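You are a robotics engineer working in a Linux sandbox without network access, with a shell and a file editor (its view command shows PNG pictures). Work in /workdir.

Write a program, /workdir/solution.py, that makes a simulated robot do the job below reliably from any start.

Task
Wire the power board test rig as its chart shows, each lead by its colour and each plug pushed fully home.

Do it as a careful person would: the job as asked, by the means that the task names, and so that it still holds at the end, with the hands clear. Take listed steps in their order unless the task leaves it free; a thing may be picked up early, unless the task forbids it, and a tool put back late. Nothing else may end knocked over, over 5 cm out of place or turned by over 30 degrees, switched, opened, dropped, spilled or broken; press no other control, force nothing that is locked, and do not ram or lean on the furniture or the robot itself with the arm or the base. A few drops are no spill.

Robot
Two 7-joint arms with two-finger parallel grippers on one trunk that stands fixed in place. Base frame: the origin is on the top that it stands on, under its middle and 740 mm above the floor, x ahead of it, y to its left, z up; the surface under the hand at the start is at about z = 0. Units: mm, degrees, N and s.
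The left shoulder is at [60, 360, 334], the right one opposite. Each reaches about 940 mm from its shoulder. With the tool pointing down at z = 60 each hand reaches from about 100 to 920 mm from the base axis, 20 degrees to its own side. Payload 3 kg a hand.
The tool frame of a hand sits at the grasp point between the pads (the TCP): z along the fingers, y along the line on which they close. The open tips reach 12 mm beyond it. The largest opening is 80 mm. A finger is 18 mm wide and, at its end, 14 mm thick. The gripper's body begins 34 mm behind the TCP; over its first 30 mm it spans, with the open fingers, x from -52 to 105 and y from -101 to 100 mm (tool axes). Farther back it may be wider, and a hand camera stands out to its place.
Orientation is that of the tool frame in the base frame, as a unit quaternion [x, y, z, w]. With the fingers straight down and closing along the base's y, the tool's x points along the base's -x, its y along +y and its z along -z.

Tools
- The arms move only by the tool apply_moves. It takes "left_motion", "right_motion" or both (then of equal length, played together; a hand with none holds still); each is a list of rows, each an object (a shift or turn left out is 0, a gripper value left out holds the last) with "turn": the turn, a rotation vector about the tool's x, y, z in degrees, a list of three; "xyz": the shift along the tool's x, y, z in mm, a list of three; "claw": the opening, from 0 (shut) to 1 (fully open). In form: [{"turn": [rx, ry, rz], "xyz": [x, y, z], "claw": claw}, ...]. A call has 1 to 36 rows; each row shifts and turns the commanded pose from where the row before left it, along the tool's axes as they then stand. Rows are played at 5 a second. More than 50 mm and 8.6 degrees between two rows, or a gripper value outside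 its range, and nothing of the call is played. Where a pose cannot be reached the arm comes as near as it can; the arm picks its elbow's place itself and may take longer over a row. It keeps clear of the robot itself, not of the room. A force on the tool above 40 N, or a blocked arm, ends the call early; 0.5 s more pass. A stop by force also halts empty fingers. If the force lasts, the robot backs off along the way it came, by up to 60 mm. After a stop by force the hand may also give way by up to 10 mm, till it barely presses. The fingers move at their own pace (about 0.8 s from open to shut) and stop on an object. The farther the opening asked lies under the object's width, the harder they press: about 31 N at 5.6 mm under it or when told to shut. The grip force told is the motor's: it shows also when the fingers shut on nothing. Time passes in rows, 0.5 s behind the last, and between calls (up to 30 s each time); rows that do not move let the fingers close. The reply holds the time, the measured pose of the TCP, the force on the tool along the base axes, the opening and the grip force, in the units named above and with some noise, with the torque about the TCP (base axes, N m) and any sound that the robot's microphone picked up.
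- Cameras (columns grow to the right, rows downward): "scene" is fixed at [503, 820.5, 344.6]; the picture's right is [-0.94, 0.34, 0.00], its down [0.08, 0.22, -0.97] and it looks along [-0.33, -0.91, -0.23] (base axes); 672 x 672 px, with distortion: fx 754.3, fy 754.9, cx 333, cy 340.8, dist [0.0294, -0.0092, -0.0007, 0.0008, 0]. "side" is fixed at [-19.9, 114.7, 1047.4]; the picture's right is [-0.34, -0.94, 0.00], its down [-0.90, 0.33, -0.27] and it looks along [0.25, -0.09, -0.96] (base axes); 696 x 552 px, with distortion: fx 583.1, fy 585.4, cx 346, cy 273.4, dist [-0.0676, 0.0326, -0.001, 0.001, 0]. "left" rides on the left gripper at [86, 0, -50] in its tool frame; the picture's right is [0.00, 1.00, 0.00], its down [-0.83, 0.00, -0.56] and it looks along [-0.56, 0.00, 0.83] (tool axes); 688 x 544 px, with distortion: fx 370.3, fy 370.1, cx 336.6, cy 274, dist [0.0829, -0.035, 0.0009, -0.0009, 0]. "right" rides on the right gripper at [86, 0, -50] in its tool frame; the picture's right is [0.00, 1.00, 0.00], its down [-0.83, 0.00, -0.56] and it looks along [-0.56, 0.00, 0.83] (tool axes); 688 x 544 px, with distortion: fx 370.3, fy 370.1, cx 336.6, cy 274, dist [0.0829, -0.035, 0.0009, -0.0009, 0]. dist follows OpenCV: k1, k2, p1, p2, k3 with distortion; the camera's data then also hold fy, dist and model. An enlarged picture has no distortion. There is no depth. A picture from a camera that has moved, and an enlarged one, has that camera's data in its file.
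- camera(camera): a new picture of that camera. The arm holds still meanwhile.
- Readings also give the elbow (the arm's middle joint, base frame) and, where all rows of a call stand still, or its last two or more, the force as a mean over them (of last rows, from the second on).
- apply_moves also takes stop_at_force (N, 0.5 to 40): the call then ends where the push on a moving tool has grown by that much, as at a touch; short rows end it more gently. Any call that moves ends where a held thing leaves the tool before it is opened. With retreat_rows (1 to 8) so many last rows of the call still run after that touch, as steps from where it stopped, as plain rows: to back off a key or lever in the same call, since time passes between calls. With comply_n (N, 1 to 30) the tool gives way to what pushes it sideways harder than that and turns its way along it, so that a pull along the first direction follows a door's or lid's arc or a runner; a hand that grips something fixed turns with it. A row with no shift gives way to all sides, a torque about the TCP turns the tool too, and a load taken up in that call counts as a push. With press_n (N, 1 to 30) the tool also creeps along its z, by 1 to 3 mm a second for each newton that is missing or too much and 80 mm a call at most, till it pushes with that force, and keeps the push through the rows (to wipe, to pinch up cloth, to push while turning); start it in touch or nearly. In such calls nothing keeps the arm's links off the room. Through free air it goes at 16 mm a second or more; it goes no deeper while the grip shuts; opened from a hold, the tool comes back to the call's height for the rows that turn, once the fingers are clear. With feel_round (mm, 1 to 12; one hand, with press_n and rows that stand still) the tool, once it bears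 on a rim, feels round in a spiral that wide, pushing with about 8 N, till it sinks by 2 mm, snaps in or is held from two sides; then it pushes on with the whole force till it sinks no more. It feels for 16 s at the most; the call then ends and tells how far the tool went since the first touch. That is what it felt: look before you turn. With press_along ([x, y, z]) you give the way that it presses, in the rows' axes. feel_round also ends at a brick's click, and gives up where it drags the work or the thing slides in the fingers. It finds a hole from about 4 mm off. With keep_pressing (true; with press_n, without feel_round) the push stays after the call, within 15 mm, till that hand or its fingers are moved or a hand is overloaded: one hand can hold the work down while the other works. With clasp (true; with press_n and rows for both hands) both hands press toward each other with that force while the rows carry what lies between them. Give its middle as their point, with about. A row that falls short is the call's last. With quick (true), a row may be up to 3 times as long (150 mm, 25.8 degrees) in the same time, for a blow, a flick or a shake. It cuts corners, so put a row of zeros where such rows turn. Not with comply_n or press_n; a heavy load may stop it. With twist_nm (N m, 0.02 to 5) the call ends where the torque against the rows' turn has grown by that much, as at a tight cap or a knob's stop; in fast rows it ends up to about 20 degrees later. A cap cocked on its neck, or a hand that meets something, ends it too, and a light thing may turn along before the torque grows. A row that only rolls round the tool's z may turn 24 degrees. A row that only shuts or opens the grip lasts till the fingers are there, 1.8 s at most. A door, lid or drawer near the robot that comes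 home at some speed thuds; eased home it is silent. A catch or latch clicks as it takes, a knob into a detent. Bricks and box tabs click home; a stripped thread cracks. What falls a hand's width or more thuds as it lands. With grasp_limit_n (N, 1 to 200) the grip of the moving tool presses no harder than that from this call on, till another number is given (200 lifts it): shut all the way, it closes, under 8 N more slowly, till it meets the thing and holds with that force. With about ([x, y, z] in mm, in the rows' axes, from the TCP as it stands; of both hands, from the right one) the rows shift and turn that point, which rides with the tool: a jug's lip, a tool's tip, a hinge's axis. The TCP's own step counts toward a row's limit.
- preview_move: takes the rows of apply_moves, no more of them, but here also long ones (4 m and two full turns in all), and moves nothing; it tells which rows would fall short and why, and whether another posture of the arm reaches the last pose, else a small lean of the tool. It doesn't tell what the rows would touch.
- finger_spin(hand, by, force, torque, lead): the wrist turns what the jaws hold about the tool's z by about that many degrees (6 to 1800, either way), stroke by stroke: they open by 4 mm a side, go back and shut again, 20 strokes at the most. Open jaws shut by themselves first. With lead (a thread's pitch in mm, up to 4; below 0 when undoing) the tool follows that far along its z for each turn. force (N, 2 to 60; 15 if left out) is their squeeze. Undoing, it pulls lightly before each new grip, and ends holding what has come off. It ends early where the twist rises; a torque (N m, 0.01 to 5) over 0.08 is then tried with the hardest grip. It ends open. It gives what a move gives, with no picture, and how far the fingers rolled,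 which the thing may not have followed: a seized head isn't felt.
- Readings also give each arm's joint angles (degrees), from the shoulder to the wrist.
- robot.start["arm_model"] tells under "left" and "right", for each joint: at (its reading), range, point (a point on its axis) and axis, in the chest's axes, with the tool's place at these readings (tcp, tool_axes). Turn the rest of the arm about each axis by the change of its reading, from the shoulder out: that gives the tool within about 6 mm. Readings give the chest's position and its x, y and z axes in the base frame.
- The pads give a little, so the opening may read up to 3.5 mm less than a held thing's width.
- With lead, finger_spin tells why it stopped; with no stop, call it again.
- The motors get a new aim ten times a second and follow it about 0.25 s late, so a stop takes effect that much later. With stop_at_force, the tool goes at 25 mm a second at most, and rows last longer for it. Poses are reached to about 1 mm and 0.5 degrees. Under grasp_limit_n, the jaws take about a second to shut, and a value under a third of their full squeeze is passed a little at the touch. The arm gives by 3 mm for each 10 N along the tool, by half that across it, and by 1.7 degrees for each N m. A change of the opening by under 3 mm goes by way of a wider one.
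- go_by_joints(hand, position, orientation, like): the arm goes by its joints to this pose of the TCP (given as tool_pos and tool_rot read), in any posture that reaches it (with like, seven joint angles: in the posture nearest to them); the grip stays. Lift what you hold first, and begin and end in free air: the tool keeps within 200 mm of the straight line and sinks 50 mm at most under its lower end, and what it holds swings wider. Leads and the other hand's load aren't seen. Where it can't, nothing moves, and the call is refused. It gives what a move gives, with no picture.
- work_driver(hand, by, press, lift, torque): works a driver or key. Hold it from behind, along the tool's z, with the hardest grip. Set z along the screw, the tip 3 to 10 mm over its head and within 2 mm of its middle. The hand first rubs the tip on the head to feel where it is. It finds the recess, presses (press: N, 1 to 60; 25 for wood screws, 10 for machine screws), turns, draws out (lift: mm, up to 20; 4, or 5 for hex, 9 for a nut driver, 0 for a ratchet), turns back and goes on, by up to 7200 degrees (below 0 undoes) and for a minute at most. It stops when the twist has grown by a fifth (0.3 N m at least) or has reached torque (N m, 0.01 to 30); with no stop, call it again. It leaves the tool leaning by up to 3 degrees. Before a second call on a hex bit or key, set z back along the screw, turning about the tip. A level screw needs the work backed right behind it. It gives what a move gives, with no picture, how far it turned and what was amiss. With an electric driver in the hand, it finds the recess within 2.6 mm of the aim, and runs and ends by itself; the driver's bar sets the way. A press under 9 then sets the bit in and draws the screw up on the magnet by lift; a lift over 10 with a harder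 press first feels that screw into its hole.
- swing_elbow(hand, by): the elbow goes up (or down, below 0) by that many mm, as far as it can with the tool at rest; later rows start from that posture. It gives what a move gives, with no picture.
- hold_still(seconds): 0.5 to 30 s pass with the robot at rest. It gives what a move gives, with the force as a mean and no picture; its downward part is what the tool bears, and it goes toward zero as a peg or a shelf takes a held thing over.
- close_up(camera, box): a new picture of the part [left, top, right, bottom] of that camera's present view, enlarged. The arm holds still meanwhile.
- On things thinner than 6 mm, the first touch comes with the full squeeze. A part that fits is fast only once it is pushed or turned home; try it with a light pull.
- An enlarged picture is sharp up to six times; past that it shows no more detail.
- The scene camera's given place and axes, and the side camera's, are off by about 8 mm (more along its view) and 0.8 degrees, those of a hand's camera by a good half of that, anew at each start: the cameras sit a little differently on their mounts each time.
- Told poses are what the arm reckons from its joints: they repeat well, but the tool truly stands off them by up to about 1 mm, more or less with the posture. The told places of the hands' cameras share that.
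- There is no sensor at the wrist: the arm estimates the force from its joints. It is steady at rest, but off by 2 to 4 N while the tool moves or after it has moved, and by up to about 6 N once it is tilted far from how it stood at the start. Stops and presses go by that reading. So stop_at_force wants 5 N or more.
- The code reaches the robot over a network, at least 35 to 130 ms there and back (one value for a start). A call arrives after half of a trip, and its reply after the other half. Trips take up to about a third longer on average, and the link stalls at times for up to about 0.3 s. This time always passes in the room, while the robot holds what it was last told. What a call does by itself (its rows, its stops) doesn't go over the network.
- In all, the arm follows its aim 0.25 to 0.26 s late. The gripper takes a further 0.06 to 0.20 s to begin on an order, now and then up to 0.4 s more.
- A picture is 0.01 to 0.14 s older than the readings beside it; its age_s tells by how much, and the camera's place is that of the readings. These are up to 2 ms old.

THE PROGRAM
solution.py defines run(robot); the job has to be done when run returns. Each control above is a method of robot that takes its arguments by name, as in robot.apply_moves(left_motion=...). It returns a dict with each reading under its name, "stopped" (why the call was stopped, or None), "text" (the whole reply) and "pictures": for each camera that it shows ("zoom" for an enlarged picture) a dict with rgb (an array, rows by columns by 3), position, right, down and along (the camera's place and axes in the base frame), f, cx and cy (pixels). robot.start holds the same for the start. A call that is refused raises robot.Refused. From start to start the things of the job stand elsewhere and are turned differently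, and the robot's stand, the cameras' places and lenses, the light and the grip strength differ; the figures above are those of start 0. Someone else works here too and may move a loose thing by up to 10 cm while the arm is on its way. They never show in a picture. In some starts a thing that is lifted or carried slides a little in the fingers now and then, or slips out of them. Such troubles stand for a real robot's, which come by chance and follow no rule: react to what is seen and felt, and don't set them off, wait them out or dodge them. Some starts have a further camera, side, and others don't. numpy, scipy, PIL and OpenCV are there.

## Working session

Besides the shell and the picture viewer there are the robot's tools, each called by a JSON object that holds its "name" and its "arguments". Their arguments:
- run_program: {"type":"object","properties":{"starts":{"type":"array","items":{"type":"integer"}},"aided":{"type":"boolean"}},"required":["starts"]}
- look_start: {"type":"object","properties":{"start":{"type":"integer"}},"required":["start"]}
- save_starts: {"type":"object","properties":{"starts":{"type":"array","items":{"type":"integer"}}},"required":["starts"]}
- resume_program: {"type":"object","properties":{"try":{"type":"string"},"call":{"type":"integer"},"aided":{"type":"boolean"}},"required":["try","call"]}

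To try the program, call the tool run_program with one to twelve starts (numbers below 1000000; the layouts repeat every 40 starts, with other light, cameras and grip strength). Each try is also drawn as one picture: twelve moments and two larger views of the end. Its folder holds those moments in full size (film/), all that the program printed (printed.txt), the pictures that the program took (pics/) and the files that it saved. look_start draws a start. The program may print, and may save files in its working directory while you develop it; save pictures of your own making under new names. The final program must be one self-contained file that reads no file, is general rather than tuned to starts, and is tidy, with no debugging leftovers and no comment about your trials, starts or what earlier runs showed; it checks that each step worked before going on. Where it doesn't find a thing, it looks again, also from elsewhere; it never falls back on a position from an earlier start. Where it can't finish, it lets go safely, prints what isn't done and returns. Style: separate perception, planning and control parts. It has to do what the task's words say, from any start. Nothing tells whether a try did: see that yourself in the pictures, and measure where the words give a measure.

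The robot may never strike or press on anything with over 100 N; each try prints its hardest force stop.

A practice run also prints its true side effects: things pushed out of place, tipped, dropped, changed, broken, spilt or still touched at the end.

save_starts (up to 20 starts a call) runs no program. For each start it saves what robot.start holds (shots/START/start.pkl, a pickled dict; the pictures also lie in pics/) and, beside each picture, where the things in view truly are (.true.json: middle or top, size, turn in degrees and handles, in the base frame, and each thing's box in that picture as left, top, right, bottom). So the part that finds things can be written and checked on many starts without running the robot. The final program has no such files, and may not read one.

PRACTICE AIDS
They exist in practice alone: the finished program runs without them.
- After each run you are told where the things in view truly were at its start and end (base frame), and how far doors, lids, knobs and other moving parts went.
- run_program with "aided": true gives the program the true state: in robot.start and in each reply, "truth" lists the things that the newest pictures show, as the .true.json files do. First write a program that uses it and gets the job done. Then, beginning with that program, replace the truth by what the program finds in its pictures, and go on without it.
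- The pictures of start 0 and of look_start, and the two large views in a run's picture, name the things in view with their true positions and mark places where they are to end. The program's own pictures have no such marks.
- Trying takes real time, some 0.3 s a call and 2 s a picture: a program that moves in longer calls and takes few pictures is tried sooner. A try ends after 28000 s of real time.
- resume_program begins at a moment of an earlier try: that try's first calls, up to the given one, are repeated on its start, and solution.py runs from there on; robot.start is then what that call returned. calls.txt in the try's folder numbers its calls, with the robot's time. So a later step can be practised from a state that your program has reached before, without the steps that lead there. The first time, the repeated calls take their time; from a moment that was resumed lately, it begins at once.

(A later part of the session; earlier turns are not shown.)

```bash
cd /workdir && cat src/n_skills.py src/p_job.py
```

```text
# ---- Taking hold and letting go ------------------------------------------------------

NARROW = 17.0                                   # the opening with which the fingers go down among the leads
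FULL_GRIP, PIVOT_GRIP = 200.0, 10.0             # N
SNAG = 18.0                                     # N: more than it takes to brush a cable aside


def look_closely(hand, plan, place):
    """Goes through the plan's two lookouts; gives what they show round a place, the nearer sight first."""
    grid = level_grid(place[0] + np.array([-70, 70]), place[1] + np.array([-70, 70]), place[2], MAP_STEP)
    hand.open_to(NARROW)
    hand.travel(plan.posture)
    first = hand.look()
    hand.follow(plan.approach[1])
    hand.follow(plan.approach[2], length=15, stop_at_force=SNAG)
    return [Sight(view, grid, hand.room.solid_distance) for view in (hand.look(), first)]


def roomy_grasp(hand, grasps, shifts=()):
    """The first of some grasps that the hand has room for, and for the shifts that are to follow."""
    for grasp in grasps:
        if hand.has_room(shifted(grasp, 60 * UP), grasp, *(shifted(grasp, shift) for shift in shifts)):
            return grasp
    raise Setback(f"the {hand.name} hand has too little room there")


def come_down(hand, key, force):
    """Lowers the fingers to a key; gives how far above it they met something."""
    hand.follow(shifted(key, 60 * UP), shifted(key, 18 * UP), length=8, stop_at_force=14)
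    hand.try_to_follow(key, length=3, force=force)
    return hand.position[2] - key[2]


def holds(hand, widths=BARREL_WIDTHS):
    return widths[0] < hand.opening < widths[1]


def make_sure_of_hold(hand, widths=BARREL_WIDTHS):
    if not holds(hand, widths):
        raise Setback(f"the fingers stand {hand.opening:.1f} mm apart, which is not what they should hold")


def take_hold(hand, grasp, widths):
    """Goes down to a grasp and shuts the fingers on something whose width lies in a range."""
    if come_down(hand, grasp, 14) > 5:
        raise Setback("the fingers came down on something")
    hand.grip(FULL_GRIP)
    make_sure_of_hold(hand, widths)


def withdraw(hand):
    """Lets go, and rises clear of the cables. Where one lies across the hand, it ducks out towards the robot."""
    hand.open_to(NARROW + 3)
    lowest = hand.position[2] + 12
    for _ in range(4):
        if hand.position[2] > HOVER_Z - 10 or hand.try_to_follow(hover(hand.key), length=15, force=10):
            return
        slack = shifted(hand.key, -min(20, hand.position[2] - lowest) * UP)
        aside = shifted(slack, -35 * X_AXIS)
        hand.try_to_follow(*([slack, aside] if hand.room.tool_safety(aside) > SAFE else [slack]), length=8, force=12)


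# ---- Moving a plug on the table ------------------------------------------------------

def find_hold(hand, errand):
    sights = look_closely(hand, errand.plan, errand.hold.middle)
    hold, clearness = fit_rod(sights, errand.colour, errand.hold)
    if clearness < 0.35:
        raise Setback(f"the {errand.colour} lead is not where it was seen")
    return hold


def drag(hand, errand):
    hold, plan = find_hold(hand, errand), errand.plan
    shift = (plan.onward[-1] - plan.grasp)[:3] * (1, 1, 0)
    headings = plan.grasp[3] + (hold.heading - errand.hold.heading) * np.array([1, 0])
    grasp = roomy_grasp(hand, [rod_grasp(hold, heading, plan.grasp[4]) for heading in headings], drag_shifts(shift))
    if abs(np.sin(np.radians(grasp[3] - hold.heading))) > 0.2:
        hand.open_to(26 + 2 * hold.radius)
    take_hold(hand, grasp, BARREL_WIDTHS if hold.radius == PLUG_RADIUS else CABLE_WIDTHS)
    hand.follow(*stroke_keys("drag", hand.key, shift), length=10, stop_at_force=12)


def rake(hand, errand):
    shift = (errand.plan.onward[-1] - errand.plan.grasp)[:3]
    grasp = roomy_grasp(hand, [rake_key(hand.room, find_hold(hand, errand), errand.plan.grasp[4])], [shift])
    hand.open_to(6)
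    if come_down(hand, grasp, 6) > 13:
        raise Setback("the fingers came down on something")
    lower = (grasp[2] - hand.position[2]).clip(-2, 0) * UP
    hand.follow(shifted(hand.key, shift + lower), length=5, stop_at_force=SNAG)
    hand.follow(shifted(hand.key, 25 * UP))


# ---- Plugging in ---------------------------------------------------------------------

def pick_up(hand, errand):
    """Takes the errand's plug off the table; gives it as it is held."""
    sights = look_closely(hand, errand.plan, errand.plug.front)
    near = [plug for plug in spot_plugs(sights[:1], errand.colour)
            if np.linalg.norm(plug.front - errand.plug.front) < 22 and plug.direction @ errand.plug.direction > 0.8]
    plug, quality = fit_plug(sights, errand.colour, (near + [errand.plug])[0])
    if quality < 0.45:
        raise Setback(f"the {errand.colour} plug is not where it was seen")
    lean, rise = errand.plan.grasp[4], np.degrees(np.arcsin(plug.direction[2]))
    grasps = [plug_grasp(plug, lean) for lean in (lean + max(rise, 0), lean, *GRASP_LEANS)]
    take_hold(hand, roomy_grasp(hand, grasps, [LIFT]), BARREL_WIDTHS)
    held = plug.in_frame(hand.position, hand.axes)
    return Plug(held.front * (1, 0, 1), unit(held.direction * (1, 0, 1)))


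def carry(hand, held, socket, tether, passed):
    """Takes the held plug from the table to the wall before a socket, and notes the keys that it has passed."""
    lifted, onward = shifted(hand.key, LIFT), plugging_keys(held, socket)
    hand.follow(lifted, length=10, stop_at_force=SNAG)
    passed.append(lifted)
    way = best_carry(hand.room, hand.arm, hand.room.resting[hand.name][None], lifted, onward, tether)
    if not way:
        raise Setback("there is no way to the socket from here")
    for key in way[1][1:]:
        make_sure_of_hold(hand)
        hand.follow(key, length=10, stop_at_force=SNAG)
        passed.append(key)
    hand.follow(passed[-1] + onward[1] - onward[0], length=10, stop_at_force=SNAG)
    make_sure_of_hold(hand)


def touch_wall(hand, held, wall):
    """Moves the pin up to the wall; gives the plug as that shows it to be held."""
    hinge, reach = hinge_of(held)
    direction = hand.axes @ held.direction

    def slid():
        return (wall[0] - (hand.position + hand.axes @ hinge)[0]) / direction[0] - reach - 1.5

    for _ in range(4):
        if slid() < -12:
            break
        if not hand.try_to_follow(shifted(hand.key, (slid() + 13) * X_AXIS), length=1.5, force=5) and slid() < 8:
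            return Plug(held.front + slid() * held.direction, held.direction)
    raise Setback("the pin did not meet the instrument's front")


def stand_upright(hand, held, wall):
    """Rolls the held plug upright against the wall; gives it as then held."""
    held = touch_wall(hand, held, wall)
    keys, upright = pivot_keys(held, wall, hand.key[3], 12)
    hand.grip(PIVOT_GRIP)
    hand.follow(*keys, length=2.5)
    hand.grip(FULL_GRIP)
    make_sure_of_hold(hand)
    return upright


def snapped(reply):
    return "snap" in str(reply.get("heard"))


def find_hole(hand, held, socket):
    """Takes the upright plug from the wall to the socket and feels it in; tells whether it snapped home."""
    seated = seated_key(held, socket, hand.key[3])
    hand.follow(*socket_route(hand.key, seated), shifted(seated, (PIN_LENGTH + 3) * UP), length=6, stop_at_force=SNAG)
    make_sure_of_hold(hand)
    reply = hand.play([{}] * 3, press_n=20, feel_round=6, press_along=(hand.axes.T @ -UP).tolist())
    if not snapped(reply) and not -11 < hand.position[2] - seated[2] < PIN_LENGTH - 5:
        raise Setback("the pin did not find the hole")
    return snapped(reply)


def push_home(hand, socket):
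    """Takes a new, square hold of a plug that stands in its socket and pushes it down; tells whether it snapped."""
    grasp = standing_grasp(socket, hand.key[3])
    hand.open_to(NARROW)
    hand.try_to_follow(grasp, length=4, force=SNAG)
    hand.grip(FULL_GRIP)
    if hand.opening < BARREL_WIDTHS[0]:
        return False
    return snapped(hand.play(hand.rows_along([shifted(grasp, -16 * UP)], 1.5), stop_at_force=24))


def put_back(hand, passed):
    """Takes a held plug back through the keys that it came by, and sets it down."""
    if hand.position[0] > hand.room.front_x - 45:
        raised = shifted(hand.key, max(0.0, 105 - hand.position[2]) * UP - 4 * X_AXIS)
        hand.try_to_follow(raised, length=10, force=SNAG)
    for key in passed[:0:-1]:
        if not hand.try_to_follow(key, length=15, force=SNAG):
            break
    hand.try_to_follow(shifted(hand.key, (passed[0][2] + 4 - hand.position[2]) * UP), length=4, force=6)


def plug_in(hand, errand):
    """Leaves the errand's plug standing in its socket; tells whether it was heard to snap home."""
    socket = hand.sockets[errand.socket]
    held = pick_up(hand, errand)
    passed = [hand.key]
    try:
        carry(hand, held, socket, errand.tether, passed)
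        held = stand_upright(hand, held, socket - WALL_TO_SOCKET * X_AXIS)
        home = find_hole(hand, held, socket)
    except Setback:
        if holds(hand, (CABLE_WIDTHS[0], NARROW)):
            put_back(hand, passed)
        raise
    return push_home(hand, socket) or home


def revisit(hand, posture, approach):
    """Brings the open fingers round a plug that stands in a socket, from the front."""
    hand.open_to(NARROW + 3)
    hand.travel(posture)
    hand.follow(*approach[1:], length=8, stop_at_force=SNAG)


def push_again(hand, socket):
    """Pushes down the plug in a socket; tells whether there is one."""
    approach = revisit_keys(socket)
    arrivals = arrivals_for(hand.room, hand.arm, approach)[0]
    if not len(arrivals):
        raise Setback(f"the {hand.name} hand cannot get at that socket")
    revisit(hand, arrivals[0], approach)
    return push_home(hand, socket) or hand.opening > BARREL_WIDTHS[0]


def unplug(hand, plan):
    revisit(hand, plan.posture, plan.approach)
    hand.grip(FULL_GRIP)
    make_sure_of_hold(hand, (BARREL_WIDTHS[0], NARROW))
    hand.follow(plan.onward[0], length=4)
    hand.try_to_follow(*plan.onward[1:-1], length=10, force=SNAG)
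    hand.try_to_follow(shifted(hand.key, (plan.onward[-1][2] - hand.position[2]) * UP), length=5, force=6)


# ======================================================================================
# The job
# ======================================================================================

MOST_ROUNDS = 60
RIG_VIEWS = [(135, -20, 380), (180, -40, 410), (225, -20, 380), (180, -15, 450),        # heading, lean, distance
             (150, -30, 450), (210, -30, 450), (180, -28, 330), (165, -8, 400), (195, -8, 400)]
TABLE_VIEWS = [(150, 180, -35), (-180, 180, -35)]                                       # y, heading, lean
FURTHER_VIEWS = [(0, 180, -48), (280, 200, -30), (-300, 160, -30), (100, 100, -20), (-100, 260, -20)]


def attempt(step, *arguments):
    """Gives what a step gives, or None after a setback."""
    try:
        return step(*arguments)
    except Setback as setback:
        print(f"Setback: {setback}.")
        return None


class Job:
    def __init__(self, robot):
        self.link = Link(robot)
        self.room = Room({name: Arm(name, robot.start) for name in HANDS})
        self.hands = {name: Hand(self.link, self.room, name) for name in HANDS}
        self.progress = None

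    # ---- Looking ----

    def park(self, hand):
        withdraw(hand)
        hand.travel_to(key_at([490, 330 * HANDS[hand.name], 540], 180, 0))

    @staticmethod
    def look_from(hand, key):
        hand.travel_to(key)
        return hand.look()

    def find_rig(self, hand):
        """The middle of the row of sockets."""
        for y, lean in ((0, -15), (80, -25), (-80, -25), (0, -35)):
            view = attempt(self.look_from, hand, viewpoint(np.array([330, y, PANEL_Z]), 180, lean, 450))
            rings = find_rings(view) if view else []
            if len(rings) == SOCKET_COUNT:
                self.room.place_rig(rings)
                return rings.mean(0)
        raise Setback("the row of sockets is not to be seen")

    def measure_rig(self, hand, middle):
        """Finds the sockets, and how the hand's camera is off, from as many views as it takes."""
        views = []
        for slant in RIG_VIEWS:
            views += filter(None, [attempt(self.look_from, hand, viewpoint(middle, *slant))])
            found = len(views) >= 4 and calibrate(views)
            if found:
                hand.mount, hand.sockets = found
                return
        raise Setback("the sockets cannot be measured")

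    def read_wiring(self, hand):
        for offset in ((50, 0, 338), (20, 0, 310), (70, 60, 370), (70, -60, 370)):
            view = attempt(self.look_from, hand, key_at(hand.sockets.mean(0) + offset, 180, 0))
            wiring = view and read_chart(view, hand.sockets)
            if wiring:
                return wiring
        raise Setback("the chart cannot be read")

    def get_ready(self):
        left, right = self.hands["left"], self.hands["right"]
        for hand in (left, right):
            raised = shifted(hand.key, max(0, 400 - hand.position[2]) * UP)
            hand.follow(raised, key_at([470, raised[1], 480], *raised[3:]), length=48)
        right.travel_to(key_at([490, -330, 540], 180, 0))
        middle = self.find_rig(left)
        self.measure_rig(left, middle)
        self.park(left)
        self.measure_rig(right, middle)
        self.progress = Progress((left.sockets + right.sockets) / 2, self.read_wiring(right))
        self.room.place_rig(self.progress.sockets)

    def look_over_table(self, hand, viewings):
        grid = level_grid((-70, self.room.front_x - 2), (-470, 450), PLUG_RADIUS, MAP_STEP)
        views = [attempt(self.look_from, hand, viewpoint(np.array([self.room.front_x - 90, y, 0]), heading, lean, 380))
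                 for y, heading, lean in sorted(viewings, key=lambda viewing: viewing[0] * HANDS[hand.name])]
        self.park(hand)
        return [Sight(view, grid, self.room.solid_distance) for view in views if view]

    def choose(self, hand):
        """Surveys the table with a hand's camera, from more places if need be; gives the next errand."""
        withdraw(hand)
        sights, errand = [], None
        for viewings in (TABLE_VIEWS, FURTHER_VIEWS):
            sights += self.look_over_table(hand, viewings)
            errand = sights and Chooser(self.room, self.progress, Survey(sights)).next_errand()
            if errand and errand.merit > FAIR_MERIT:
                break
        if not errand:
            raise Setback("no loose plug can be got at")
        return errand

    def looks_home(self, hand, k):
        socket = hand.sockets[k]
        withdraw(hand)
        for lean in (10, 3, -4):
            key = viewpoint(np.array([socket[0], socket[1].clip(-150, 150), socket[2]]), 180, lean, 350)
            view = attempt(self.look_from, hand, key)
            if view:
                return not collar_shows(hand.look_enlarged(view.project(socket)), socket)
        raise Setback("the socket cannot be looked at")

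    # ---- Doing ----

    def set_seated(self, sockets):
        self.progress.seated = set(sockets)
        self.room.plugged = [self.progress.sockets[k] for k in sockets]

    def check(self, k):
        """Makes sure that the plug in a socket is home, pushing again if need be; frees the socket if it is empty."""
        hand = self.hands["right" if self.progress.sockets[k][1] > 0 else "left"]
        self.park(self.hands[other_hand(hand.name)])
        for _ in range(3):
            if self.looks_home(hand, k):
                self.progress.checked.add(k)
                return
            if attempt(push_again, hand, hand.sockets[k]) is False:
                self.set_seated(self.progress.seated - {k})
                return

    def carry_out(self, errand):
        hand = self.hands[errand.plan.hand]
        self.progress.note(errand)
        if errand.kind == "plug":
            snapped_home = plug_in(hand, errand)
            self.set_seated(self.progress.seated | {errand.socket})
            if not snapped_home:
                self.check(errand.socket)
        elif errand.kind == "unplug":
            attempt(unplug, hand, errand.plan)
            self.check(errand.socket)
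        elif errand.kind == "rake":
            rake(hand, errand)
        else:
            drag(hand, errand)

    def next_round(self):
        """Does one errand; with all plugs in, looks at each of them instead."""
        self.progress.checked.clear()
        if len(self.progress.seated) == SOCKET_COUNT:
            for k in range(SOCKET_COUNT):
                self.check(k)
        else:
            hand = min(self.hands.values(), key=lambda hand: hand.position[2])
            self.park(self.hands[other_hand(hand.name)])
            self.carry_out(self.choose(hand))

    def work(self):
        for _ in range(MOST_ROUNDS):
            attempt(self.next_round)
            if len(self.progress.checked) == SOCKET_COUNT:
                return

    def finish(self):
        for hand in sorted(self.hands.values(), key=lambda hand: hand.position[2]):
            attempt(self.park, hand)
        print(self.progress.report() if self.progress else "Not done: no lead is plugged in.")


def run(robot):
    job = Job(robot)
    attempt(job.get_ready)
    if job.progress:
        job.work()
    job.finish()
```

```bash
cd /workdir && cat dev.py lg.sh
```

```text
# ---- development only
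import builtins, pickle, time as _time, os, traceback
np.set_printoptions(precision=1, suppress=True, linewidth=200)
_log=open('log.txt','a')
def print(*a): _log.write(' '.join(str(v) for v in a)+'\n'); _log.flush()
_G=globals(); _J=[]
def wrap(owner,name):
    def deco(f):
        old=getattr(owner,name) if owner else _G[name]
        new=lambda *a,**k: f(old,*a,**k)
        if owner: setattr(owner,name,new)
        else: _G[name]=new
    return deco
@wrap(Arm,'__init__')
def _(old,self,name,st):
    old(self,name,st if 'arm_model' in st else pickle.load(open('/workdir/shots/0/start.pkl','rb')))
@wrap(Link,'call')
def _(old,self,control,**k):
    self.n=getattr(self,'n',0)+1
    o=old(self,control,**k)
    h=k.get('hand') or k.get('camera') or ('left' if 'left_motion' in k else 'right')
    if control in('camera','close_up'):
        pickle.dump({a:b for a,b in o.items() if a in('pictures','truth')},open('p%d.pkl'%self.n,'wb'))
        print('  #%d'%self.n,control,h); return o
    ex={a:b for a,b in k.items() if a in('stop_at_force','press_n','feel_round','grasp_limit_n')}
    print('  #%d'%self.n,control[:5],h[0],len(k.get(h+'_motion',[])),ex or '',o[h+'_tool_pos'],'q',np.round(o[h+'_joint angles']).astype(int),'F',o[h+'_ft_force'],'w',o[h+'_opening'],o.get('heard',''),(o['stopped'] or '')[:90],'t',o['clock'])
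    if o.get('heard') and 'snap' not in str(o['heard']): print('HEARD',self.n,o['heard'])
    if o['stopped'] and 'stop_at_force' not in k and 'press_n' not in k: print('STOP',self.n,o['stopped'][:100])
    return o
@wrap(None,'attempt')
def _(old,step,*a):
    try: return step(*a)
    except Setback as e:
        tb=[f.name for f in traceback.extract_tb(e.__traceback__) if f.name not in('_','<lambda>','next_round','carry_out','follow')]
        print('SETBACK',_J[0].link.n,'>'.join(tb),e)
def true_plugs(o,c):
    T=o.get('truth',[]); T=T if isinstance(T,list) else T['things']
    return [t for t in T if t['name']==c+' banana plug']
@wrap(None,'fit_plug')
def _(old,sights,colour,guess):
    plug,q=old(sights,colour,guess); T=true_plugs(_J[0].link.readings,colour); e=''
    if T:
        t=min(T,key=lambda t:np.linalg.norm(t['centre']-plug.point(7))); e=plug.point(7)-t['centre'],round(float((bearing(plug.direction)-t['yaw'])%180-90),1),t['tilt']
    print('fit',plug.front,plug.direction*100,'%.2f'%q,e); return plug,q
@wrap(None,'fit_rod')
def _(old,sights,colour,guess):
    r,q=old(sights,colour,guess); print('rod',r.middle,int(r.heading),r.middle-guess.middle,'%.2f'%q); return r,q
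@wrap(None,'touch_wall')
def _(old,hand,held,wall):
    h=old(hand,held,wall); print('slid %.1f'%((h.front-held.front)@held.direction)); return h
@wrap(None,'find_hole')
def _(old,hand,held,socket):
    seated=seated_key(held,socket,hand.key[3]); r='fail'
    try: r=old(hand,held,socket); return r
    finally: print('insert',hand.position-seated[:3],r)
@wrap(None,'push_home')
def _(old,hand,socket):
    r=old(hand,socket); print('push',hand.position-socket-28*UP,hand.opening,r); return r
@wrap(None,'collar_shows')
def _(old,view,socket):
    r=old(view,socket); pickle.dump((vars(view),socket),open('c%d.pkl'%_J[0].link.n,'wb')); print('collar',_J[0].link.n,socket.round(),r); return r
@wrap(Hand,'has_room')
def _(old,self,*route):
    r=old(self,*route)
    if not r: print('noroom',route[1].round(),self.room.resting[self.name].round())
    return r
def dev_errand(e):
    return e and f"{e.kind} {e.plan.hand} m {e.merit:.2f}/{e.plan.merit:.2f} plug {e.plug.front[:2].round()} s {e.socket} at {e.plan.approach[-1].round()} to {e.plan.onward[-1].round()}"
@wrap(Chooser,'errand_for')
def _(old,self,colour):
    e=old(self,colour); print(colour,'urg %.2f'%self.urgency(colour),[(p.front[:2].round().tolist(),int(bearing(p.direction))) for p in self.loose[colour]],dev_errand(e)); return e
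@wrap(Job,'carry_out')
def _(old,self,errand):
    print('DO',self.link.n,errand.colour,dev_errand(errand)); return old(self,errand)
@wrap(Job,'next_round')
def _(old,job):
    st={k:v for k,v in vars(job).items() if k not in('link','room','hands')}
    st['_hands']={h:{k:v for k,v in vars(hand).items() if k not in('link','room','arm')} for h,hand in job.hands.items()}
    st['_room']={k:v for k,v in vars(job.room).items() if k not in('arms',)}
    st['progress']=vars(job.progress)
    pickle.dump(st,open('state%d.pkl'%job.link.n,'wb')); print('CHECKPOINT',job.link.n,sorted(job.progress.seated),'t',job.link.readings['clock'],'cpu %.0f'%_time.process_time())
    return old(job)
@wrap(Job,'get_ready')
def _(old,job):
    _J.append(job)
    if not RESUME: return old(job)
    run,n=RESUME
    st=pickle.load(open(f'/workdir/runs/{run}/state{n}.pkl','rb')); job.link.n=n
    for h,v in st.pop('_hands').items(): vars(job.hands[h]).update(v)
    vars(job.room).update({k:v for k,v in st.pop('_room').items() if k!='resting'}); job.progress=Progress(None,None); vars(job.progress).update(st.pop('progress')); vars(job).update(st)
@wrap(None,'run')
def _(old,robot):
    try: old(robot)
    except Exception: print(traceback.format_exc()); builtins.print('EXC',traceback.format_exc().splitlines()[-1])
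#!/bin/bash
grep -v '^  #' /workdir/runs/$1/log.txt | grep -v '^\(red\|blue\|green\|yellow\|black\) urg' | sed 's/np.float[0-9]*//g; s/array//g; s/  */ /g; s/\.\([] ,]\)/\1/g; s/stopped in row.*//; s/Rod(middle=//g; s/heading=//g; s/radius=//g; s/\(\.[0-9][0-9]\)[0-9]*/\1/g' | cut -c1-${2:-170}
```

{"name": "run_program", "arguments": {"starts": [1,2,4,5,10,11,15,19,20,27], "aided": true}}

```text
start 1: the program ran to its end; ended at 1692 s after 867 calls; force stops 2, the hardest at 45 N; side effects: none; picture: runs/024_start1/film.png
truly, at the start (base frame, mm): red test lead middle [83.0, -42.0, 2.0]; red banana plug middle [118.0, 106.0, 6.0], turned -19.0 degrees; red banana plug middle [48.0, -190.0, 6.0], turned -19.0 degrees; yellow test lead middle [256.0, 57.0, 3.0]; yellow banana plug middle [262.0, 209.0, 6.0], turned -8.0 degrees; yellow banana plug middle [247.0, -94.0, 10.0], turned 26.0 degrees; black test lead middle [262.0, -118.0, 2.0]; black banana plug middle [212.0, 83.0, 6.0], turned 11.0 degrees; black banana plug middle [313.0, -318.0, 6.0], turned 11.0 degrees; blue test lead middle [188.0, -197.0, 2.0]; blue banana plug middle [212.0, -47.0, 6.0], turned -14.0 degrees; blue banana plug middle [164.0, -347.0, 6.0], turned -14.0 degrees; green test lead middle [273.0, -83.0, 7.0]; green banana plug middle [270.0, 69.0, 6.0], turned -176.0 degrees; green banana plug middle [270.0, -235.0, 6.0], turned -7.0 degrees; wiring chart middle [595.0, -28.0, 133.0], turned -88.0 degrees
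truly, at the end (base frame, mm): red test lead middle [393.0, 128.0, 114.0]; red banana plug middle [358.0, 182.0, 52.0], turned -142.0 degrees; red banana plug middle [358.0, 60.0, 50.0], turned -10.0 degrees; yellow test lead middle [372.0, 17.0, 113.0]; yellow banana plug middle [358.0, 16.0, 51.0], turned 163.0 degrees; yellow banana plug middle [358.0, -55.0, 50.0], turned -59.0 degrees; black test lead middle [316.0, 18.0, 129.0]; black banana plug middle [358.0, 138.0, 49.0], turned -136.0 degrees; black banana plug middle [358.0, -93.0, 49.0], turned 0.0 degrees; blue test lead middle [333.0, -171.0, 78.0]; blue banana plug middle [358.0, -131.0, 49.0], turned 91.0 degrees; blue banana plug middle [358.0, -240.0, 49.0], turned -1.0 degrees; green test lead middle [384.0, -225.0, 97.0]; green banana plug middle [358.0, -169.0, 49.0], turned 90.0 degrees; green banana plug middle [358.0, -284.0, 49.0], turned 90.0 degrees

start 2: the program ran to its end; ended at 1315 s after 688 calls; force stops 1, the hardest at 40 N; side effects: none; picture: runs/024_start2/film.png
truly, at the start (base frame, mm): red test lead middle [46.0, 53.0, 2.0]; red banana plug middle [-6.0, 195.0, 6.0], turned 17.0 degrees; red banana plug middle [93.0, -91.0, 9.0], turned 159.0 degrees; yellow test lead middle [120.0, -13.0, 2.0]; yellow banana plug middle [150.0, 136.0, 6.0], turned -12.0 degrees; yellow banana plug middle [85.0, -160.0, 6.0], turned -15.0 degrees; black test lead middle [245.0, 15.0, 2.0]; black banana plug middle [233.0, 222.0, 6.0], turned 1.0 degrees; black banana plug middle [257.0, -192.0, 6.0], turned 1.0 degrees; blue test lead middle [128.0, -76.0, 3.0]; blue banana plug middle [89.0, 71.0, 6.0], turned 5.0 degrees; blue banana plug middle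 [165.0, -223.0, 6.0], turned 11.0 degrees; green test lead middle [207.0, -158.0, 2.0]; green banana plug middle [214.0, -7.0, 6.0], turned -8.0 degrees; green banana plug middle [200.0, -310.0, 6.0], turned -8.0 degrees; wiring chart middle [545.0, 37.0, 133.0], turned -91.0 degrees
truly, at the end (base frame, mm): red test lead middle [277.0, 164.0, 117.0]; red banana plug middle [308.0, 232.0, 49.0], turned 180.0 degrees; red banana plug middle [308.0, 110.0, 49.0], turned 45.0 degrees; yellow test lead middle [281.0, 8.0, 76.0]; yellow banana plug middle [308.0, 66.0, 49.0], turned -179.0 degrees; yellow banana plug middle [308.0, -5.0, 49.0], turned 47.0 degrees; black test lead middle [299.0, 68.0, 61.0]; black banana plug middle [308.0, 188.0, 49.0], turned -179.0 degrees; black banana plug middle [308.0, -43.0, 50.0], turned 0.0 degrees; blue test lead middle [292.0, -134.0, 90.0]; blue banana plug middle [308.0, -81.0, 52.0], turned 172.0 degrees; blue banana plug middle [308.0, -190.0, 49.0], turned 46.0 degrees; green test lead middle [336.0, -178.0, 87.0]; green banana plug middle [308.0, -119.0, 49.0], turned 179.0 degrees; green banana plug middle [308.0, -234.0, 49.0], turned -89.0 degrees

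start 4: the program ran to its end; ended at 2354 s after 1157 calls; force stops 1, the hardest at 44 N; side effects: none; picture: runs/024_start4/film.png
truly, at the start (base frame, mm): red test lead middle [69.0, -50.0, 2.0]; red banana plug middle [49.0, 100.0, 6.0], turned 3.0 degrees; red banana plug middle [90.0, -201.0, 6.0], turned 2.0 degrees; yellow test lead middle [133.0, 13.0, 2.0]; yellow banana plug middle [157.0, 163.0, 6.0], turned -14.0 degrees; yellow banana plug middle [109.0, -137.0, 6.0], turned -14.0 degrees; black test lead middle [211.0, -8.0, 3.0]; black banana plug middle [220.0, 194.0, 6.0], turned -20.0 degrees; black banana plug middle [238.0, -211.0, 6.0], turned 1.0 degrees; blue test lead middle [184.0, -166.0, 2.0]; blue banana plug middle [172.0, -15.0, 6.0], turned -1.0 degrees; blue banana plug middle [195.0, -318.0, 6.0], turned -1.0 degrees; green test lead middle [216.0, -92.0, 2.0]; green banana plug middle [241.0, 57.0, 6.0], turned -21.0 degrees; green banana plug middle [203.0, -244.0, 6.0], turned -11.0 degrees; wiring chart middle [551.0, -36.0, 133.0], turned -90.0 degrees
truly, at the end (base frame, mm): red test lead middle [278.0, 114.0, 56.0]; red banana plug middle [308.0, 182.0, 49.0], turned -137.0 degrees; red banana plug middle [308.0, 60.0, 49.0], turned -2.0 degrees; yellow test lead middle [274.0, -7.0, 86.0]; yellow banana plug middle [308.0, 16.0, 49.0], turned 178.0 degrees; yellow banana plug middle [308.0, -55.0, 49.0], turned 45.0 degrees; black test lead middle [272.0, 19.0, 42.0]; black banana plug middle [308.0, 138.0, 50.0], turned -170.0 degrees; black banana plug middle [266.0, -95.0, 7.0], turned -91.0 degrees; blue test lead middle [279.0, -182.0, 58.0]; blue banana plug middle [308.0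, -131.0, 49.0], turned -161.0 degrees; blue banana plug middle [308.0, -240.0, 50.0], turned -5.0 degrees; green test lead middle [233.0, -186.0, 62.0]; green banana plug middle [163.0, -116.0, 6.0], turned -9.0 degrees; green banana plug middle [308.0, -169.0, 49.0], turned 90.0 degrees

start 5: the program ran to its end; ended at 18 s after 15 calls; force stops 0; side effects: none; picture: runs/024_start5/film.png
truly, at the start (base frame, mm): red test lead middle [140.0, 48.0, 2.0]; red banana plug middle [147.0, 200.0, 6.0], turned -8.0 degrees; red banana plug middle [133.0, -103.0, 6.0], turned -8.0 degrees; yellow test lead middle [190.0, 186.0, 2.0]; yellow banana plug middle [192.0, 338.0, 6.0], turned -5.0 degrees; yellow banana plug middle [189.0, 34.0, 6.0], turned -6.0 degrees; black test lead middle [246.0, 33.0, 2.0]; black banana plug middle [229.0, 239.0, 6.0], turned 2.0 degrees; black banana plug middle [264.0, -173.0, 6.0], turned 2.0 degrees; blue test lead middle [175.0, -123.0, 2.0]; blue banana plug middle [160.0, 28.0, 6.0], turned 1.0 degrees; blue banana plug middle [191.0, -275.0, 6.0], turned 1.0 degrees; green test lead middle [207.0, 11.0, 2.0]; green banana plug middle [224.0, 162.0, 6.0], turned -11.0 degrees; green banana plug middle [191.0, -140.0, 6.0], turned -11.0 degrees; wiring chart middle [548.0, 84.0, 133.0], turned -91.0 degrees
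truly, at the end (base frame, mm): red test lead middle [140.0, 48.0, 2.0]; red banana plug middle [147.0, 200.0, 6.0], turned -8.0 degrees; red banana plug middle [133.0, -103.0, 6.0], turned -8.0 degrees; yellow test lead middle [190.0, 186.0, 2.0]; yellow banana plug middle [192.0, 338.0, 6.0], turned -5.0 degrees; yellow banana plug middle [189.0, 34.0, 6.0], turned -6.0 degrees; black test lead middle [246.0, 33.0, 2.0]; black banana plug middle [229.0, 239.0, 6.0], turned 2.0 degrees; black banana plug middle [264.0, -173.0, 6.0], turned 2.0 degrees; blue test lead middle [175.0, -123.0, 2.0]; blue banana plug middle [160.0, 28.0, 6.0], turned 1.0 degrees; blue banana plug middle [191.0, -275.0, 6.0], turned 1.0 degrees; green test lead middle [207.0, 11.0, 2.0]; green banana plug middle [224.0, 162.0, 6.0], turned -11.0 degrees; green banana plug middle [191.0, -140.0, 6.0], turned -11.0 degrees

start 10: the program ran to its end; ended at 2028 s after 1186 calls; force stops 7, the hardest at 64 N; side effects: none; picture: runs/024_start10/film.png
truly, at the start (base frame, mm): red test lead middle [176.0, -60.0, 4.0]; red banana plug middle [181.0, 89.0, 6.0], turned 5.0 degrees; red banana plug middle [157.0, -210.0, 6.0], turned -12.0 degrees; yellow test lead middle [235.0, -50.0, 2.0]; yellow banana plug middle [229.0, 102.0, 6.0], turned -2.0 degrees; yellow banana plug middle [242.0, -202.0, 6.0], turned -3.0 degrees; black test lead middle [299.0, -86.0, 2.0]; black banana plug middle [296.0, 120.0, 6.0], turned -2.0 degrees; black banana plug middle [301.0, -293.0, 6.0], turned -2.0 degrees; blue test lead middle [180.0, -161.0, 2.0]; blue banana plug middle [147.0, -12.0, 6.0], turned 11.0 degrees; blue banana plug middle [205.0, -310.0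, 6.0], turned 5.0 degrees; green test lead middle [259.0, -183.0, 2.0]; green banana plug middle [265.0, -31.0, 6.0], turned -7.0 degrees; green banana plug middle [254.0, -335.0, 6.0], turned -7.0 degrees; wiring chart middle [587.0, -121.0, 133.0], turned -92.0 degrees
truly, at the end (base frame, mm): red test lead middle [319.0, 63.0, 91.0]; red banana plug middle [358.0, 132.0, 49.0], turned 180.0 degrees; red banana plug middle [358.0, 10.0, 49.0], turned 45.0 degrees; yellow test lead middle [334.0, -51.0, 71.0]; yellow banana plug middle [358.0, -34.0, 49.0], turned 135.0 degrees; yellow banana plug middle [358.0, -105.0, 52.0], turned 0.0 degrees; black test lead middle [363.0, -46.0, 77.0]; black banana plug middle [358.0, 88.0, 49.0], turned -174.0 degrees; black banana plug middle [358.0, -143.0, 50.0], turned 10.0 degrees; blue test lead middle [226.0, -147.0, 15.0]; blue banana plug middle [252.0, -93.0, 6.0], turned -75.0 degrees; blue banana plug middle [321.0, -180.0, 6.0], turned 19.0 degrees; green test lead middle [447.0, 324.0, 7.0]; green banana plug middle [456.0, 245.0, 6.0], turned 146.0 degrees; green banana plug middle [410.0, 249.0, 6.0], turned -146.0 degrees

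start 11: the program ran to its end; ended at 1021 s after 555 calls; force stops 1, the hardest at 48 N; side effects: none; picture: runs/024_start11/film.png
truly, at the start (base frame, mm): red test lead middle [175.0, 169.0, 2.0]; red banana plug middle [222.0, 314.0, 6.0], turned -23.0 degrees; red banana plug middle [128.0, 25.0, 6.0], turned -23.0 degrees; yellow test lead middle [239.0, 37.0, 4.0]; yellow banana plug middle [244.0, 187.0, 6.0], turned -6.0 degrees; yellow banana plug middle [191.0, -103.0, 9.0], turned -150.0 degrees; black test lead middle [293.0, -17.0, 2.0]; black banana plug middle [279.0, 190.0, 6.0], turned 1.0 degrees; black banana plug middle [307.0, -223.0, 6.0], turned 1.0 degrees; blue test lead middle [191.0, -103.0, 2.0]; blue banana plug middle [221.0, 46.0, 6.0], turned -16.0 degrees; blue banana plug middle [163.0, -253.0, 6.0], turned -16.0 degrees; green test lead middle [248.0, -62.0, 3.0]; green banana plug middle [265.0, 87.0, 6.0], turned -44.0 degrees; green banana plug middle [252.0, -214.0, 6.0], turned -9.0 degrees; wiring chart middle [593.0, -6.0, 133.0], turned -92.0 degrees
truly, at the end (base frame, mm): red test lead middle [335.0, 180.0, 116.0]; red banana plug middle [358.0, 232.0, 49.0], turned 90.0 degrees; red banana plug middle [358.0, 110.0, 49.0], turned -1.0 degrees; yellow test lead middle [320.0, 40.0, 82.0]; yellow banana plug middle [358.0, 66.0, 52.0], turned 167.0 degrees; yellow banana plug middle [358.0, -5.0, 49.0], turned 47.0 degrees; black test lead middle [344.0, 82.0, 57.0]; black banana plug middle [358.0, 188.0, 50.0], turned -173.0 degrees; black banana plug middle [358.0, -43.0, 50.0], turned 33.0 degrees; blue test lead middle [324.0, -130.0, 49.0]; blue banana plug middle [358.0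, -81.0, 49.0], turned 179.0 degrees; blue banana plug middle [358.0, -190.0, 49.0], turned 45.0 degrees; green test lead middle [340.0, -147.0, 68.0]; green banana plug middle [358.0, -119.0, 50.0], turned 127.0 degrees; green banana plug middle [358.0, -234.0, 50.0], turned -7.0 degrees

start 15: the program ran to its end; ended at 2390 s after 1218 calls; force stops 4, the hardest at 40 N; side effects: pc nut tipped; picture: runs/024_start15/film.png
truly, at the start (base frame, mm): red test lead middle [189.0, 54.0, 3.0]; red banana plug middle [208.0, 205.0, 6.0], turned -12.0 degrees; red banana plug middle [177.0, -97.0, 6.0], turned -87.0 degrees; yellow test lead middle [165.0, -102.0, 2.0]; yellow banana plug middle [213.0, 42.0, 6.0], turned -24.0 degrees; yellow banana plug middle [120.0, -247.0, 6.0], turned -19.0 degrees; black test lead middle [291.0, -46.0, 2.0]; black banana plug middle [273.0, 160.0, 6.0], turned 2.0 degrees; black banana plug middle [309.0, -252.0, 6.0], turned 3.0 degrees; blue test lead middle [180.0, -232.0, 3.0]; blue banana plug middle [116.0, -94.0, 6.0], turned -59.0 degrees; blue banana plug middle [234.0, -374.0, 6.0], turned 13.0 degrees; green test lead middle [287.0, -182.0, 2.0]; green banana plug middle [268.0, -32.0, 6.0], turned 2.0 degrees; green banana plug middle [305.0, -333.0, 6.0], turned 2.0 degrees; wiring chart middle [596.0, -160.0, 133.0], turned -91.0 degrees
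truly, at the end (base frame, mm): red test lead middle [370.0, 38.0, 75.0]; red banana plug middle [358.0, 132.0, 49.0], turned 153.0 degrees; red banana plug middle [358.0, 10.0, 50.0], turned 95.0 degrees; yellow test lead middle [345.0, -73.0, 76.0]; yellow banana plug middle [358.0, -34.0, 49.0], turned -179.0 degrees; yellow banana plug middle [358.0, -105.0, 49.0], turned 49.0 degrees; black test lead middle [340.0, -20.0, 90.0]; black banana plug middle [358.0, -143.0, 49.0], turned 136.0 degrees; black banana plug middle [358.0, 88.0, 50.0], turned -91.0 degrees; blue test lead middle [332.0, -233.0, 71.0]; blue banana plug middle [358.0, -181.0, 49.0], turned 82.0 degrees; blue banana plug middle [358.0, -290.0, 49.0], turned 46.0 degrees; green test lead middle [329.0, -272.0, 57.0]; green banana plug middle [358.0, -219.0, 50.0], turned 137.0 degrees; green banana plug middle [358.0, -334.0, 49.0], turned 0.0 degrees

start 19: the program ran to its end; ended at 18 s after 15 calls; force stops 0; side effects: none; picture: runs/024_start19/film.png
truly, at the start (base frame, mm): red test lead middle [73.0, -4.0, 2.0]; red banana plug middle [88.0, 147.0, 6.0], turned -11.0 degrees; red banana plug middle [59.0, -156.0, 6.0], turned -11.0 degrees; yellow test lead middle [206.0, 67.0, 2.0]; yellow banana plug middle [218.0, 219.0, 6.0], turned -9.0 degrees; yellow banana plug middle [195.0, -84.0, 6.0], turned -9.0 degrees; black test lead middle [255.0, -10.0, 2.0]; black banana plug middle [256.0, 196.0, 6.0], turned -3.0 degrees; black banana plug middle [253.0, -217.0, 6.0], turned -3.0 degrees; blue test lead middle [169.0, -179.0, 2.0]; blue banana plug middle [140.0, -29.0, 6.0], turned 6.0 degrees; blue banana plug middle [199.0, -328.0, 6.0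], turned 6.0 degrees; green test lead middle [177.0, -25.0, 2.0]; green banana plug middle [170.0, 127.0, 6.0], turned -2.0 degrees; green banana plug middle [185.0, -177.0, 6.0], turned -2.0 degrees; wiring chart middle [541.0, 0.0, 133.0], turned -90.0 degrees
truly, at the end (base frame, mm): red test lead middle [73.0, -4.0, 2.0]; red banana plug middle [88.0, 147.0, 6.0], turned -11.0 degrees; red banana plug middle [59.0, -156.0, 6.0], turned -11.0 degrees; yellow test lead middle [206.0, 67.0, 2.0]; yellow banana plug middle [218.0, 219.0, 6.0], turned -9.0 degrees; yellow banana plug middle [195.0, -84.0, 6.0], turned -9.0 degrees; black test lead middle [255.0, -10.0, 2.0]; black banana plug middle [256.0, 196.0, 6.0], turned -3.0 degrees; black banana plug middle [253.0, -217.0, 6.0], turned -3.0 degrees; blue test lead middle [169.0, -179.0, 2.0]; blue banana plug middle [140.0, -29.0, 6.0], turned 6.0 degrees; blue banana plug middle [199.0, -328.0, 6.0], turned 6.0 degrees; green test lead middle [177.0, -25.0, 2.0]; green banana plug middle [170.0, 127.0, 6.0], turned -2.0 degrees; green banana plug middle [185.0, -177.0, 6.0], turned -2.0 degrees

start 20: the program ran to its end; ended at 1954 s after 1191 calls; force stops 1, the hardest at 47 N; side effects: none; picture: runs/024_start20/film.png
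truly, at the start (base frame, mm): red test lead middle [119.0, 54.0, 2.0]; red banana plug middle [101.0, 205.0, 6.0], turned 2.0 degrees; red banana plug middle [138.0, -97.0, 6.0], turned 2.0 degrees; yellow test lead middle [226.0, -12.0, 2.0]; yellow banana plug middle [270.0, 134.0, 6.0], turned -22.0 degrees; yellow banana plug middle [182.0, -157.0, 6.0], turned -21.0 degrees; black test lead middle [309.0, 19.0, 2.0]; black banana plug middle [309.0, 225.0, 6.0], turned -3.0 degrees; black banana plug middle [309.0, -188.0, 6.0], turned -2.0 degrees; blue test lead middle [265.0, -209.0, 2.0]; blue banana plug middle [225.0, -63.0, 6.0], turned 7.0 degrees; blue banana plug middle [322.0, -350.0, 6.0], turned 19.0 degrees; green test lead middle [277.0, -113.0, 2.0]; green banana plug middle [280.0, 39.0, 6.0], turned -5.0 degrees; green banana plug middle [274.0, -265.0, 6.0], turned -157.0 degrees; wiring chart middle [603.0, 41.0, 133.0], turned -90.0 degrees
truly, at the end (base frame, mm): red test lead middle [361.0, 53.0, 71.0]; red banana plug middle [359.0, -23.0, 48.0], turned 45.0 degrees; red banana plug middle [384.0, -14.0, 48.0], turned -140.0 degrees; yellow test lead middle [364.0, 66.0, 88.0]; yellow banana plug middle [358.0, 66.0, 49.0], turned -146.0 degrees; yellow banana plug middle [358.0, -5.0, 49.0], turned -2.0 degrees; black test lead middle [309.0, 63.0, 111.0]; black banana plug middle [358.0, 188.0, 49.0], turned -180.0 degrees; black banana plug middle [358.0, -43.0, 50.0], turned 45.0 degrees; blue test lead middle [380.0, -138.0, 120.0]; blue banana plug middle [358.0, -81.0, 49.0], turned -180.0 degrees; blue banana plug middle [358.0, -190.0, 49.0], turned -1.0 degrees; green test lead middle [386.0, -183.0, 99.0]; green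 banana plug middle [358.0, -119.0, 49.0], turned -179.0 degrees; green banana plug middle [358.0, -234.0, 49.0], turned -45.0 degrees

start 27: the program ran to its end; ended at 1085 s after 579 calls; force stops 0; side effects: none; picture: runs/024_start27/film.png
truly, at the start (base frame, mm): red test lead middle [138.0, 3.0, 2.0]; red banana plug middle [145.0, 155.0, 6.0], turned -8.0 degrees; red banana plug middle [130.0, -148.0, 6.0], turned -8.0 degrees; yellow test lead middle [222.0, -43.0, 2.0]; yellow banana plug middle [208.0, 108.0, 6.0], turned 0.0 degrees; yellow banana plug middle [236.0, -194.0, 6.0], turned 0.0 degrees; black test lead middle [261.0, -96.0, 2.0]; black banana plug middle [279.0, 110.0, 6.0], turned -8.0 degrees; black banana plug middle [241.0, -302.0, 6.0], turned -8.0 degrees; blue test lead middle [194.0, -180.0, 2.0]; blue banana plug middle [191.0, -28.0, 6.0], turned -4.0 degrees; blue banana plug middle [198.0, -332.0, 6.0], turned -4.0 degrees; green test lead middle [313.0, -208.0, 2.0]; green banana plug middle [285.0, -59.0, 6.0], turned 6.0 degrees; green banana plug middle [340.0, -358.0, 6.0], turned 5.0 degrees; wiring chart middle [593.0, 13.0, 133.0], turned -88.0 degrees
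truly, at the end (base frame, mm): red test lead middle [329.0, 114.0, 119.0]; red banana plug middle [358.0, 182.0, 49.0], turned -180.0 degrees; red banana plug middle [358.0, 60.0, 49.0], turned 45.0 degrees; yellow test lead middle [333.0, -26.0, 69.0]; yellow banana plug middle [358.0, 16.0, 49.0], turned -180.0 degrees; yellow banana plug middle [358.0, -55.0, 49.0], turned 47.0 degrees; black test lead middle [394.0, 15.0, 78.0]; black banana plug middle [358.0, 138.0, 49.0], turned -179.0 degrees; black banana plug middle [358.0, -93.0, 49.0], turned 0.0 degrees; blue test lead middle [339.0, -179.0, 74.0]; blue banana plug middle [358.0, -131.0, 49.0], turned 133.0 degrees; blue banana plug middle [358.0, -240.0, 49.0], turned 1.0 degrees; green test lead middle [332.0, -220.0, 121.0]; green banana plug middle [358.0, -169.0, 49.0], turned 89.0 degrees; green banana plug middle [358.0, -284.0, 49.0], turned 0.0 degrees
```

```bash
cd /workdir; for s in 5 19; do echo == $s; cat runs/024_start$s/log.txt | cut -c1-220; done; for s in 1 2 11 27; do echo == $s; grep 'SETBACK\|STOP\|HEARD' runs/024_start$s/log.txt | cut -c1-200; done
```

```text
== 5
  #1 apply l 4  [470.2, 308.6, 480.7] q [  3 -26   3 124   2  83   6] F [0.1, -0.4, -2.2] w 79.9   t 1.4
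  #2 apply r 5  [469.5, -52.9, 480.0] q [ 29  -9   8 107   1  82  36] F [0.2, 0.4, 1.1] w 79.9   t 3.0
  #3 go_by r 0  [490.3, -329.3, 539.6] q [ 13 -22  -7 111  -3  91   7] F [0.4, -0.7, -0.9] w 79.9   t 5.2
  #4 go_by l 0  [251.8, -0.2, 396.1] q [ 16 -27  34 130  25  85  41] F [-1.3, -0.6, -1.9] w 79.9   t 7.0
  #5 camera left
  #6 go_by l 0  [314.1, 80.0, 404.8] q [ 16 -22  20 127  21  95  31] F [-0.5, 0.8, 0.6] w 79.9   t 8.4
  #7 camera left
  #8 go_by l 0  [314.6, -80.3, 405.0] q [ 21   0  31 107  20  89  49] F [-1.8, 1.0, -0.2] w 79.9   t 10.1
  #9 camera left
  #10 go_by l 0  [378.0, -0.0, 402.1] q [ 15   3  24 105  21 100  38] F [0.2, 0.0, 0.2] w 79.9   t 11.5
  #11 camera left
SETBACK 11 get_ready>find_rig the row of sockets is not to be seen
  #12 apply l 1  [377.9, -0.1, 401.8] q [ 15   3  24 105  21 100  38] F [0.4, 0.0, 0.1] w 20.3   t 13.2
  #13 go_by l 0  [490.2, 331.1, 539.7] q [ 14 -22  -8 110  -3  91   6] F [-1.2, -0.4, 0.4] w 20.3   t 14.9
  #14 apply r 1  [490.4, -330.0, 539.8] q [ 13 -22  -7 111  -3  91   6] F [2.3, -1.3, -0.3] w 20.4   t 17.1
  #15 go_by r 0  [490.4, -330.0, 539.7] q [ 13 -22  -7 111  -3  91   6] F [2.2, -0.9, -0.2] w 20.4   t 17.9
Not done: no lead is plugged in.
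== 19
  #1 apply l 4  [470.1, 236.9, 480.1] q [  8 -24   7 121   3  82  14] F [1.1, -1.5, 0.3] w 80.1   t 1.6
  #2 apply r 4  [470.1, -325.5, 479.7] q [  2 -27   2 124   1  82   4] F [0.9, 1.8, -0.4] w 80.1   t 3.0
  #3 go_by r 0  [490.4, -330.5, 540.3] q [  1 -22   2 110   1  91   3] F [0.2, 0.5, -2.4] w 80.1   t 4.2
  #4 go_by l 0  [251.5, -0.7, 396.6] q [ 29 -24  24 130  21  82  45] F [1.0, -1.7, -0.8] w 80.1   t 6.0
  #5 camera left
  #6 go_by l 0  [315.1, 80.4, 404.8] q [ 24 -21  13 128  19  94  33] F [-1.0, -3.5, -0.8] w 80.1   t 7.5
  #7 camera left
  #8 go_by l 0  [314.3, -80.8, 404.8] q [ 29   0  23 107  20  89  49] F [-1.9, -2.2, -0.1] w 80.1   t 9.6
  #9 camera left
  #10 go_by l 0  [377.5, 0.2, 401.8] q [ 22   2  17 105  21 100  38] F [-0.9, -3.3, -0.2] w 80.1   t 11.2
  #11 camera left
SETBACK 11 get_ready>find_rig the row of sockets is not to be seen
  #12 apply l 1  [377.5, 0.1, 401.7] q [ 22   2  17 105  21 100  38] F [-1.2, -3.2, 0.1] w 19.9   t 13.6
  #13 go_by l 0  [490.7, 329.1, 540.4] q [ 18 -22 -11 110  -4  91   8] F [-0.4, -2.1, 0.2] w 19.9   t 16.1
  #14 apply r 1  [489.9, -330.1, 539.8] q [  1 -22   2 111   1  91   3] F [-0.3, 0.5, -0.7] w 20.3   t 17.6
  #15 go_by r 0  [489.9, -330.1, 539.8] q [  1 -22   2 111   1  91   3] F [-0.2, 0.5, -0.6] w 20.3   t 18.4
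Not done: no lead is plugged in.
== 1
SETBACK 345 plug_in>stand_upright the left hand fell short of its aim
SETBACK 514 plug_in>find_hole the right hand was stopped in row 8 (right hand): the force on the tool changed by as much as was asked; the commanded pose now lies on the row's line, as far along as th
SETBACK 574 plug_in>find_hole the right hand was stopped in row 11 (right hand): the force on the tool changed by as much as was asked; the commanded pose now lies on the row's line, as far along as t
SETBACK 635 plug_in>find_hole the left hand was stopped in row 10 (left hand): the force on the tool changed by as much as was asked; the commanded pose now lies on the row's line, as far along as the
SETBACK 694 plug_in>find_hole the right hand was stopped in row 10 (right hand): the force on the tool changed by as much as was asked; the commanded pose now lies on the row's line, as far along as t
SETBACK 739 plug_in>carry there is no way to the socket from here
== 2
STOP 309 stopped in row 1 (left hand): the force on the tool passed its limit at 40 N (the readings are from 
SETBACK 309 drag>take_hold>make_sure_of_hold the fingers stand 22.4 mm apart, which is not what they should hold
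HEARD 430 thud
SETBACK 624 look_from>travel_to the right arm has no safe posture at [158. 150. 258. 180.  10.]
SETBACK 630 look_from>travel_to the right arm has no safe posture at [158. 150. 258. 180.  10.]
== 11
SETBACK 141 plug_in>pick_up>take_hold the fingers came down on something
STOP 419 stopped (right hand): the force on the tool passed its limit at 48 N (the readings are from after th
SETBACK 419 look_from>travel_to>travel the right hand was stopped (right hand): the force on the tool passed its limit at 48 N (the readings are from after the stop); the commanded pose is now the mea
SETBACK 432 rake the fingers came down on something
== 27
SETBACK 379 drag>take_hold>make_sure_of_hold the fingers stand 10.6 mm apart, which is not what they should hold
```

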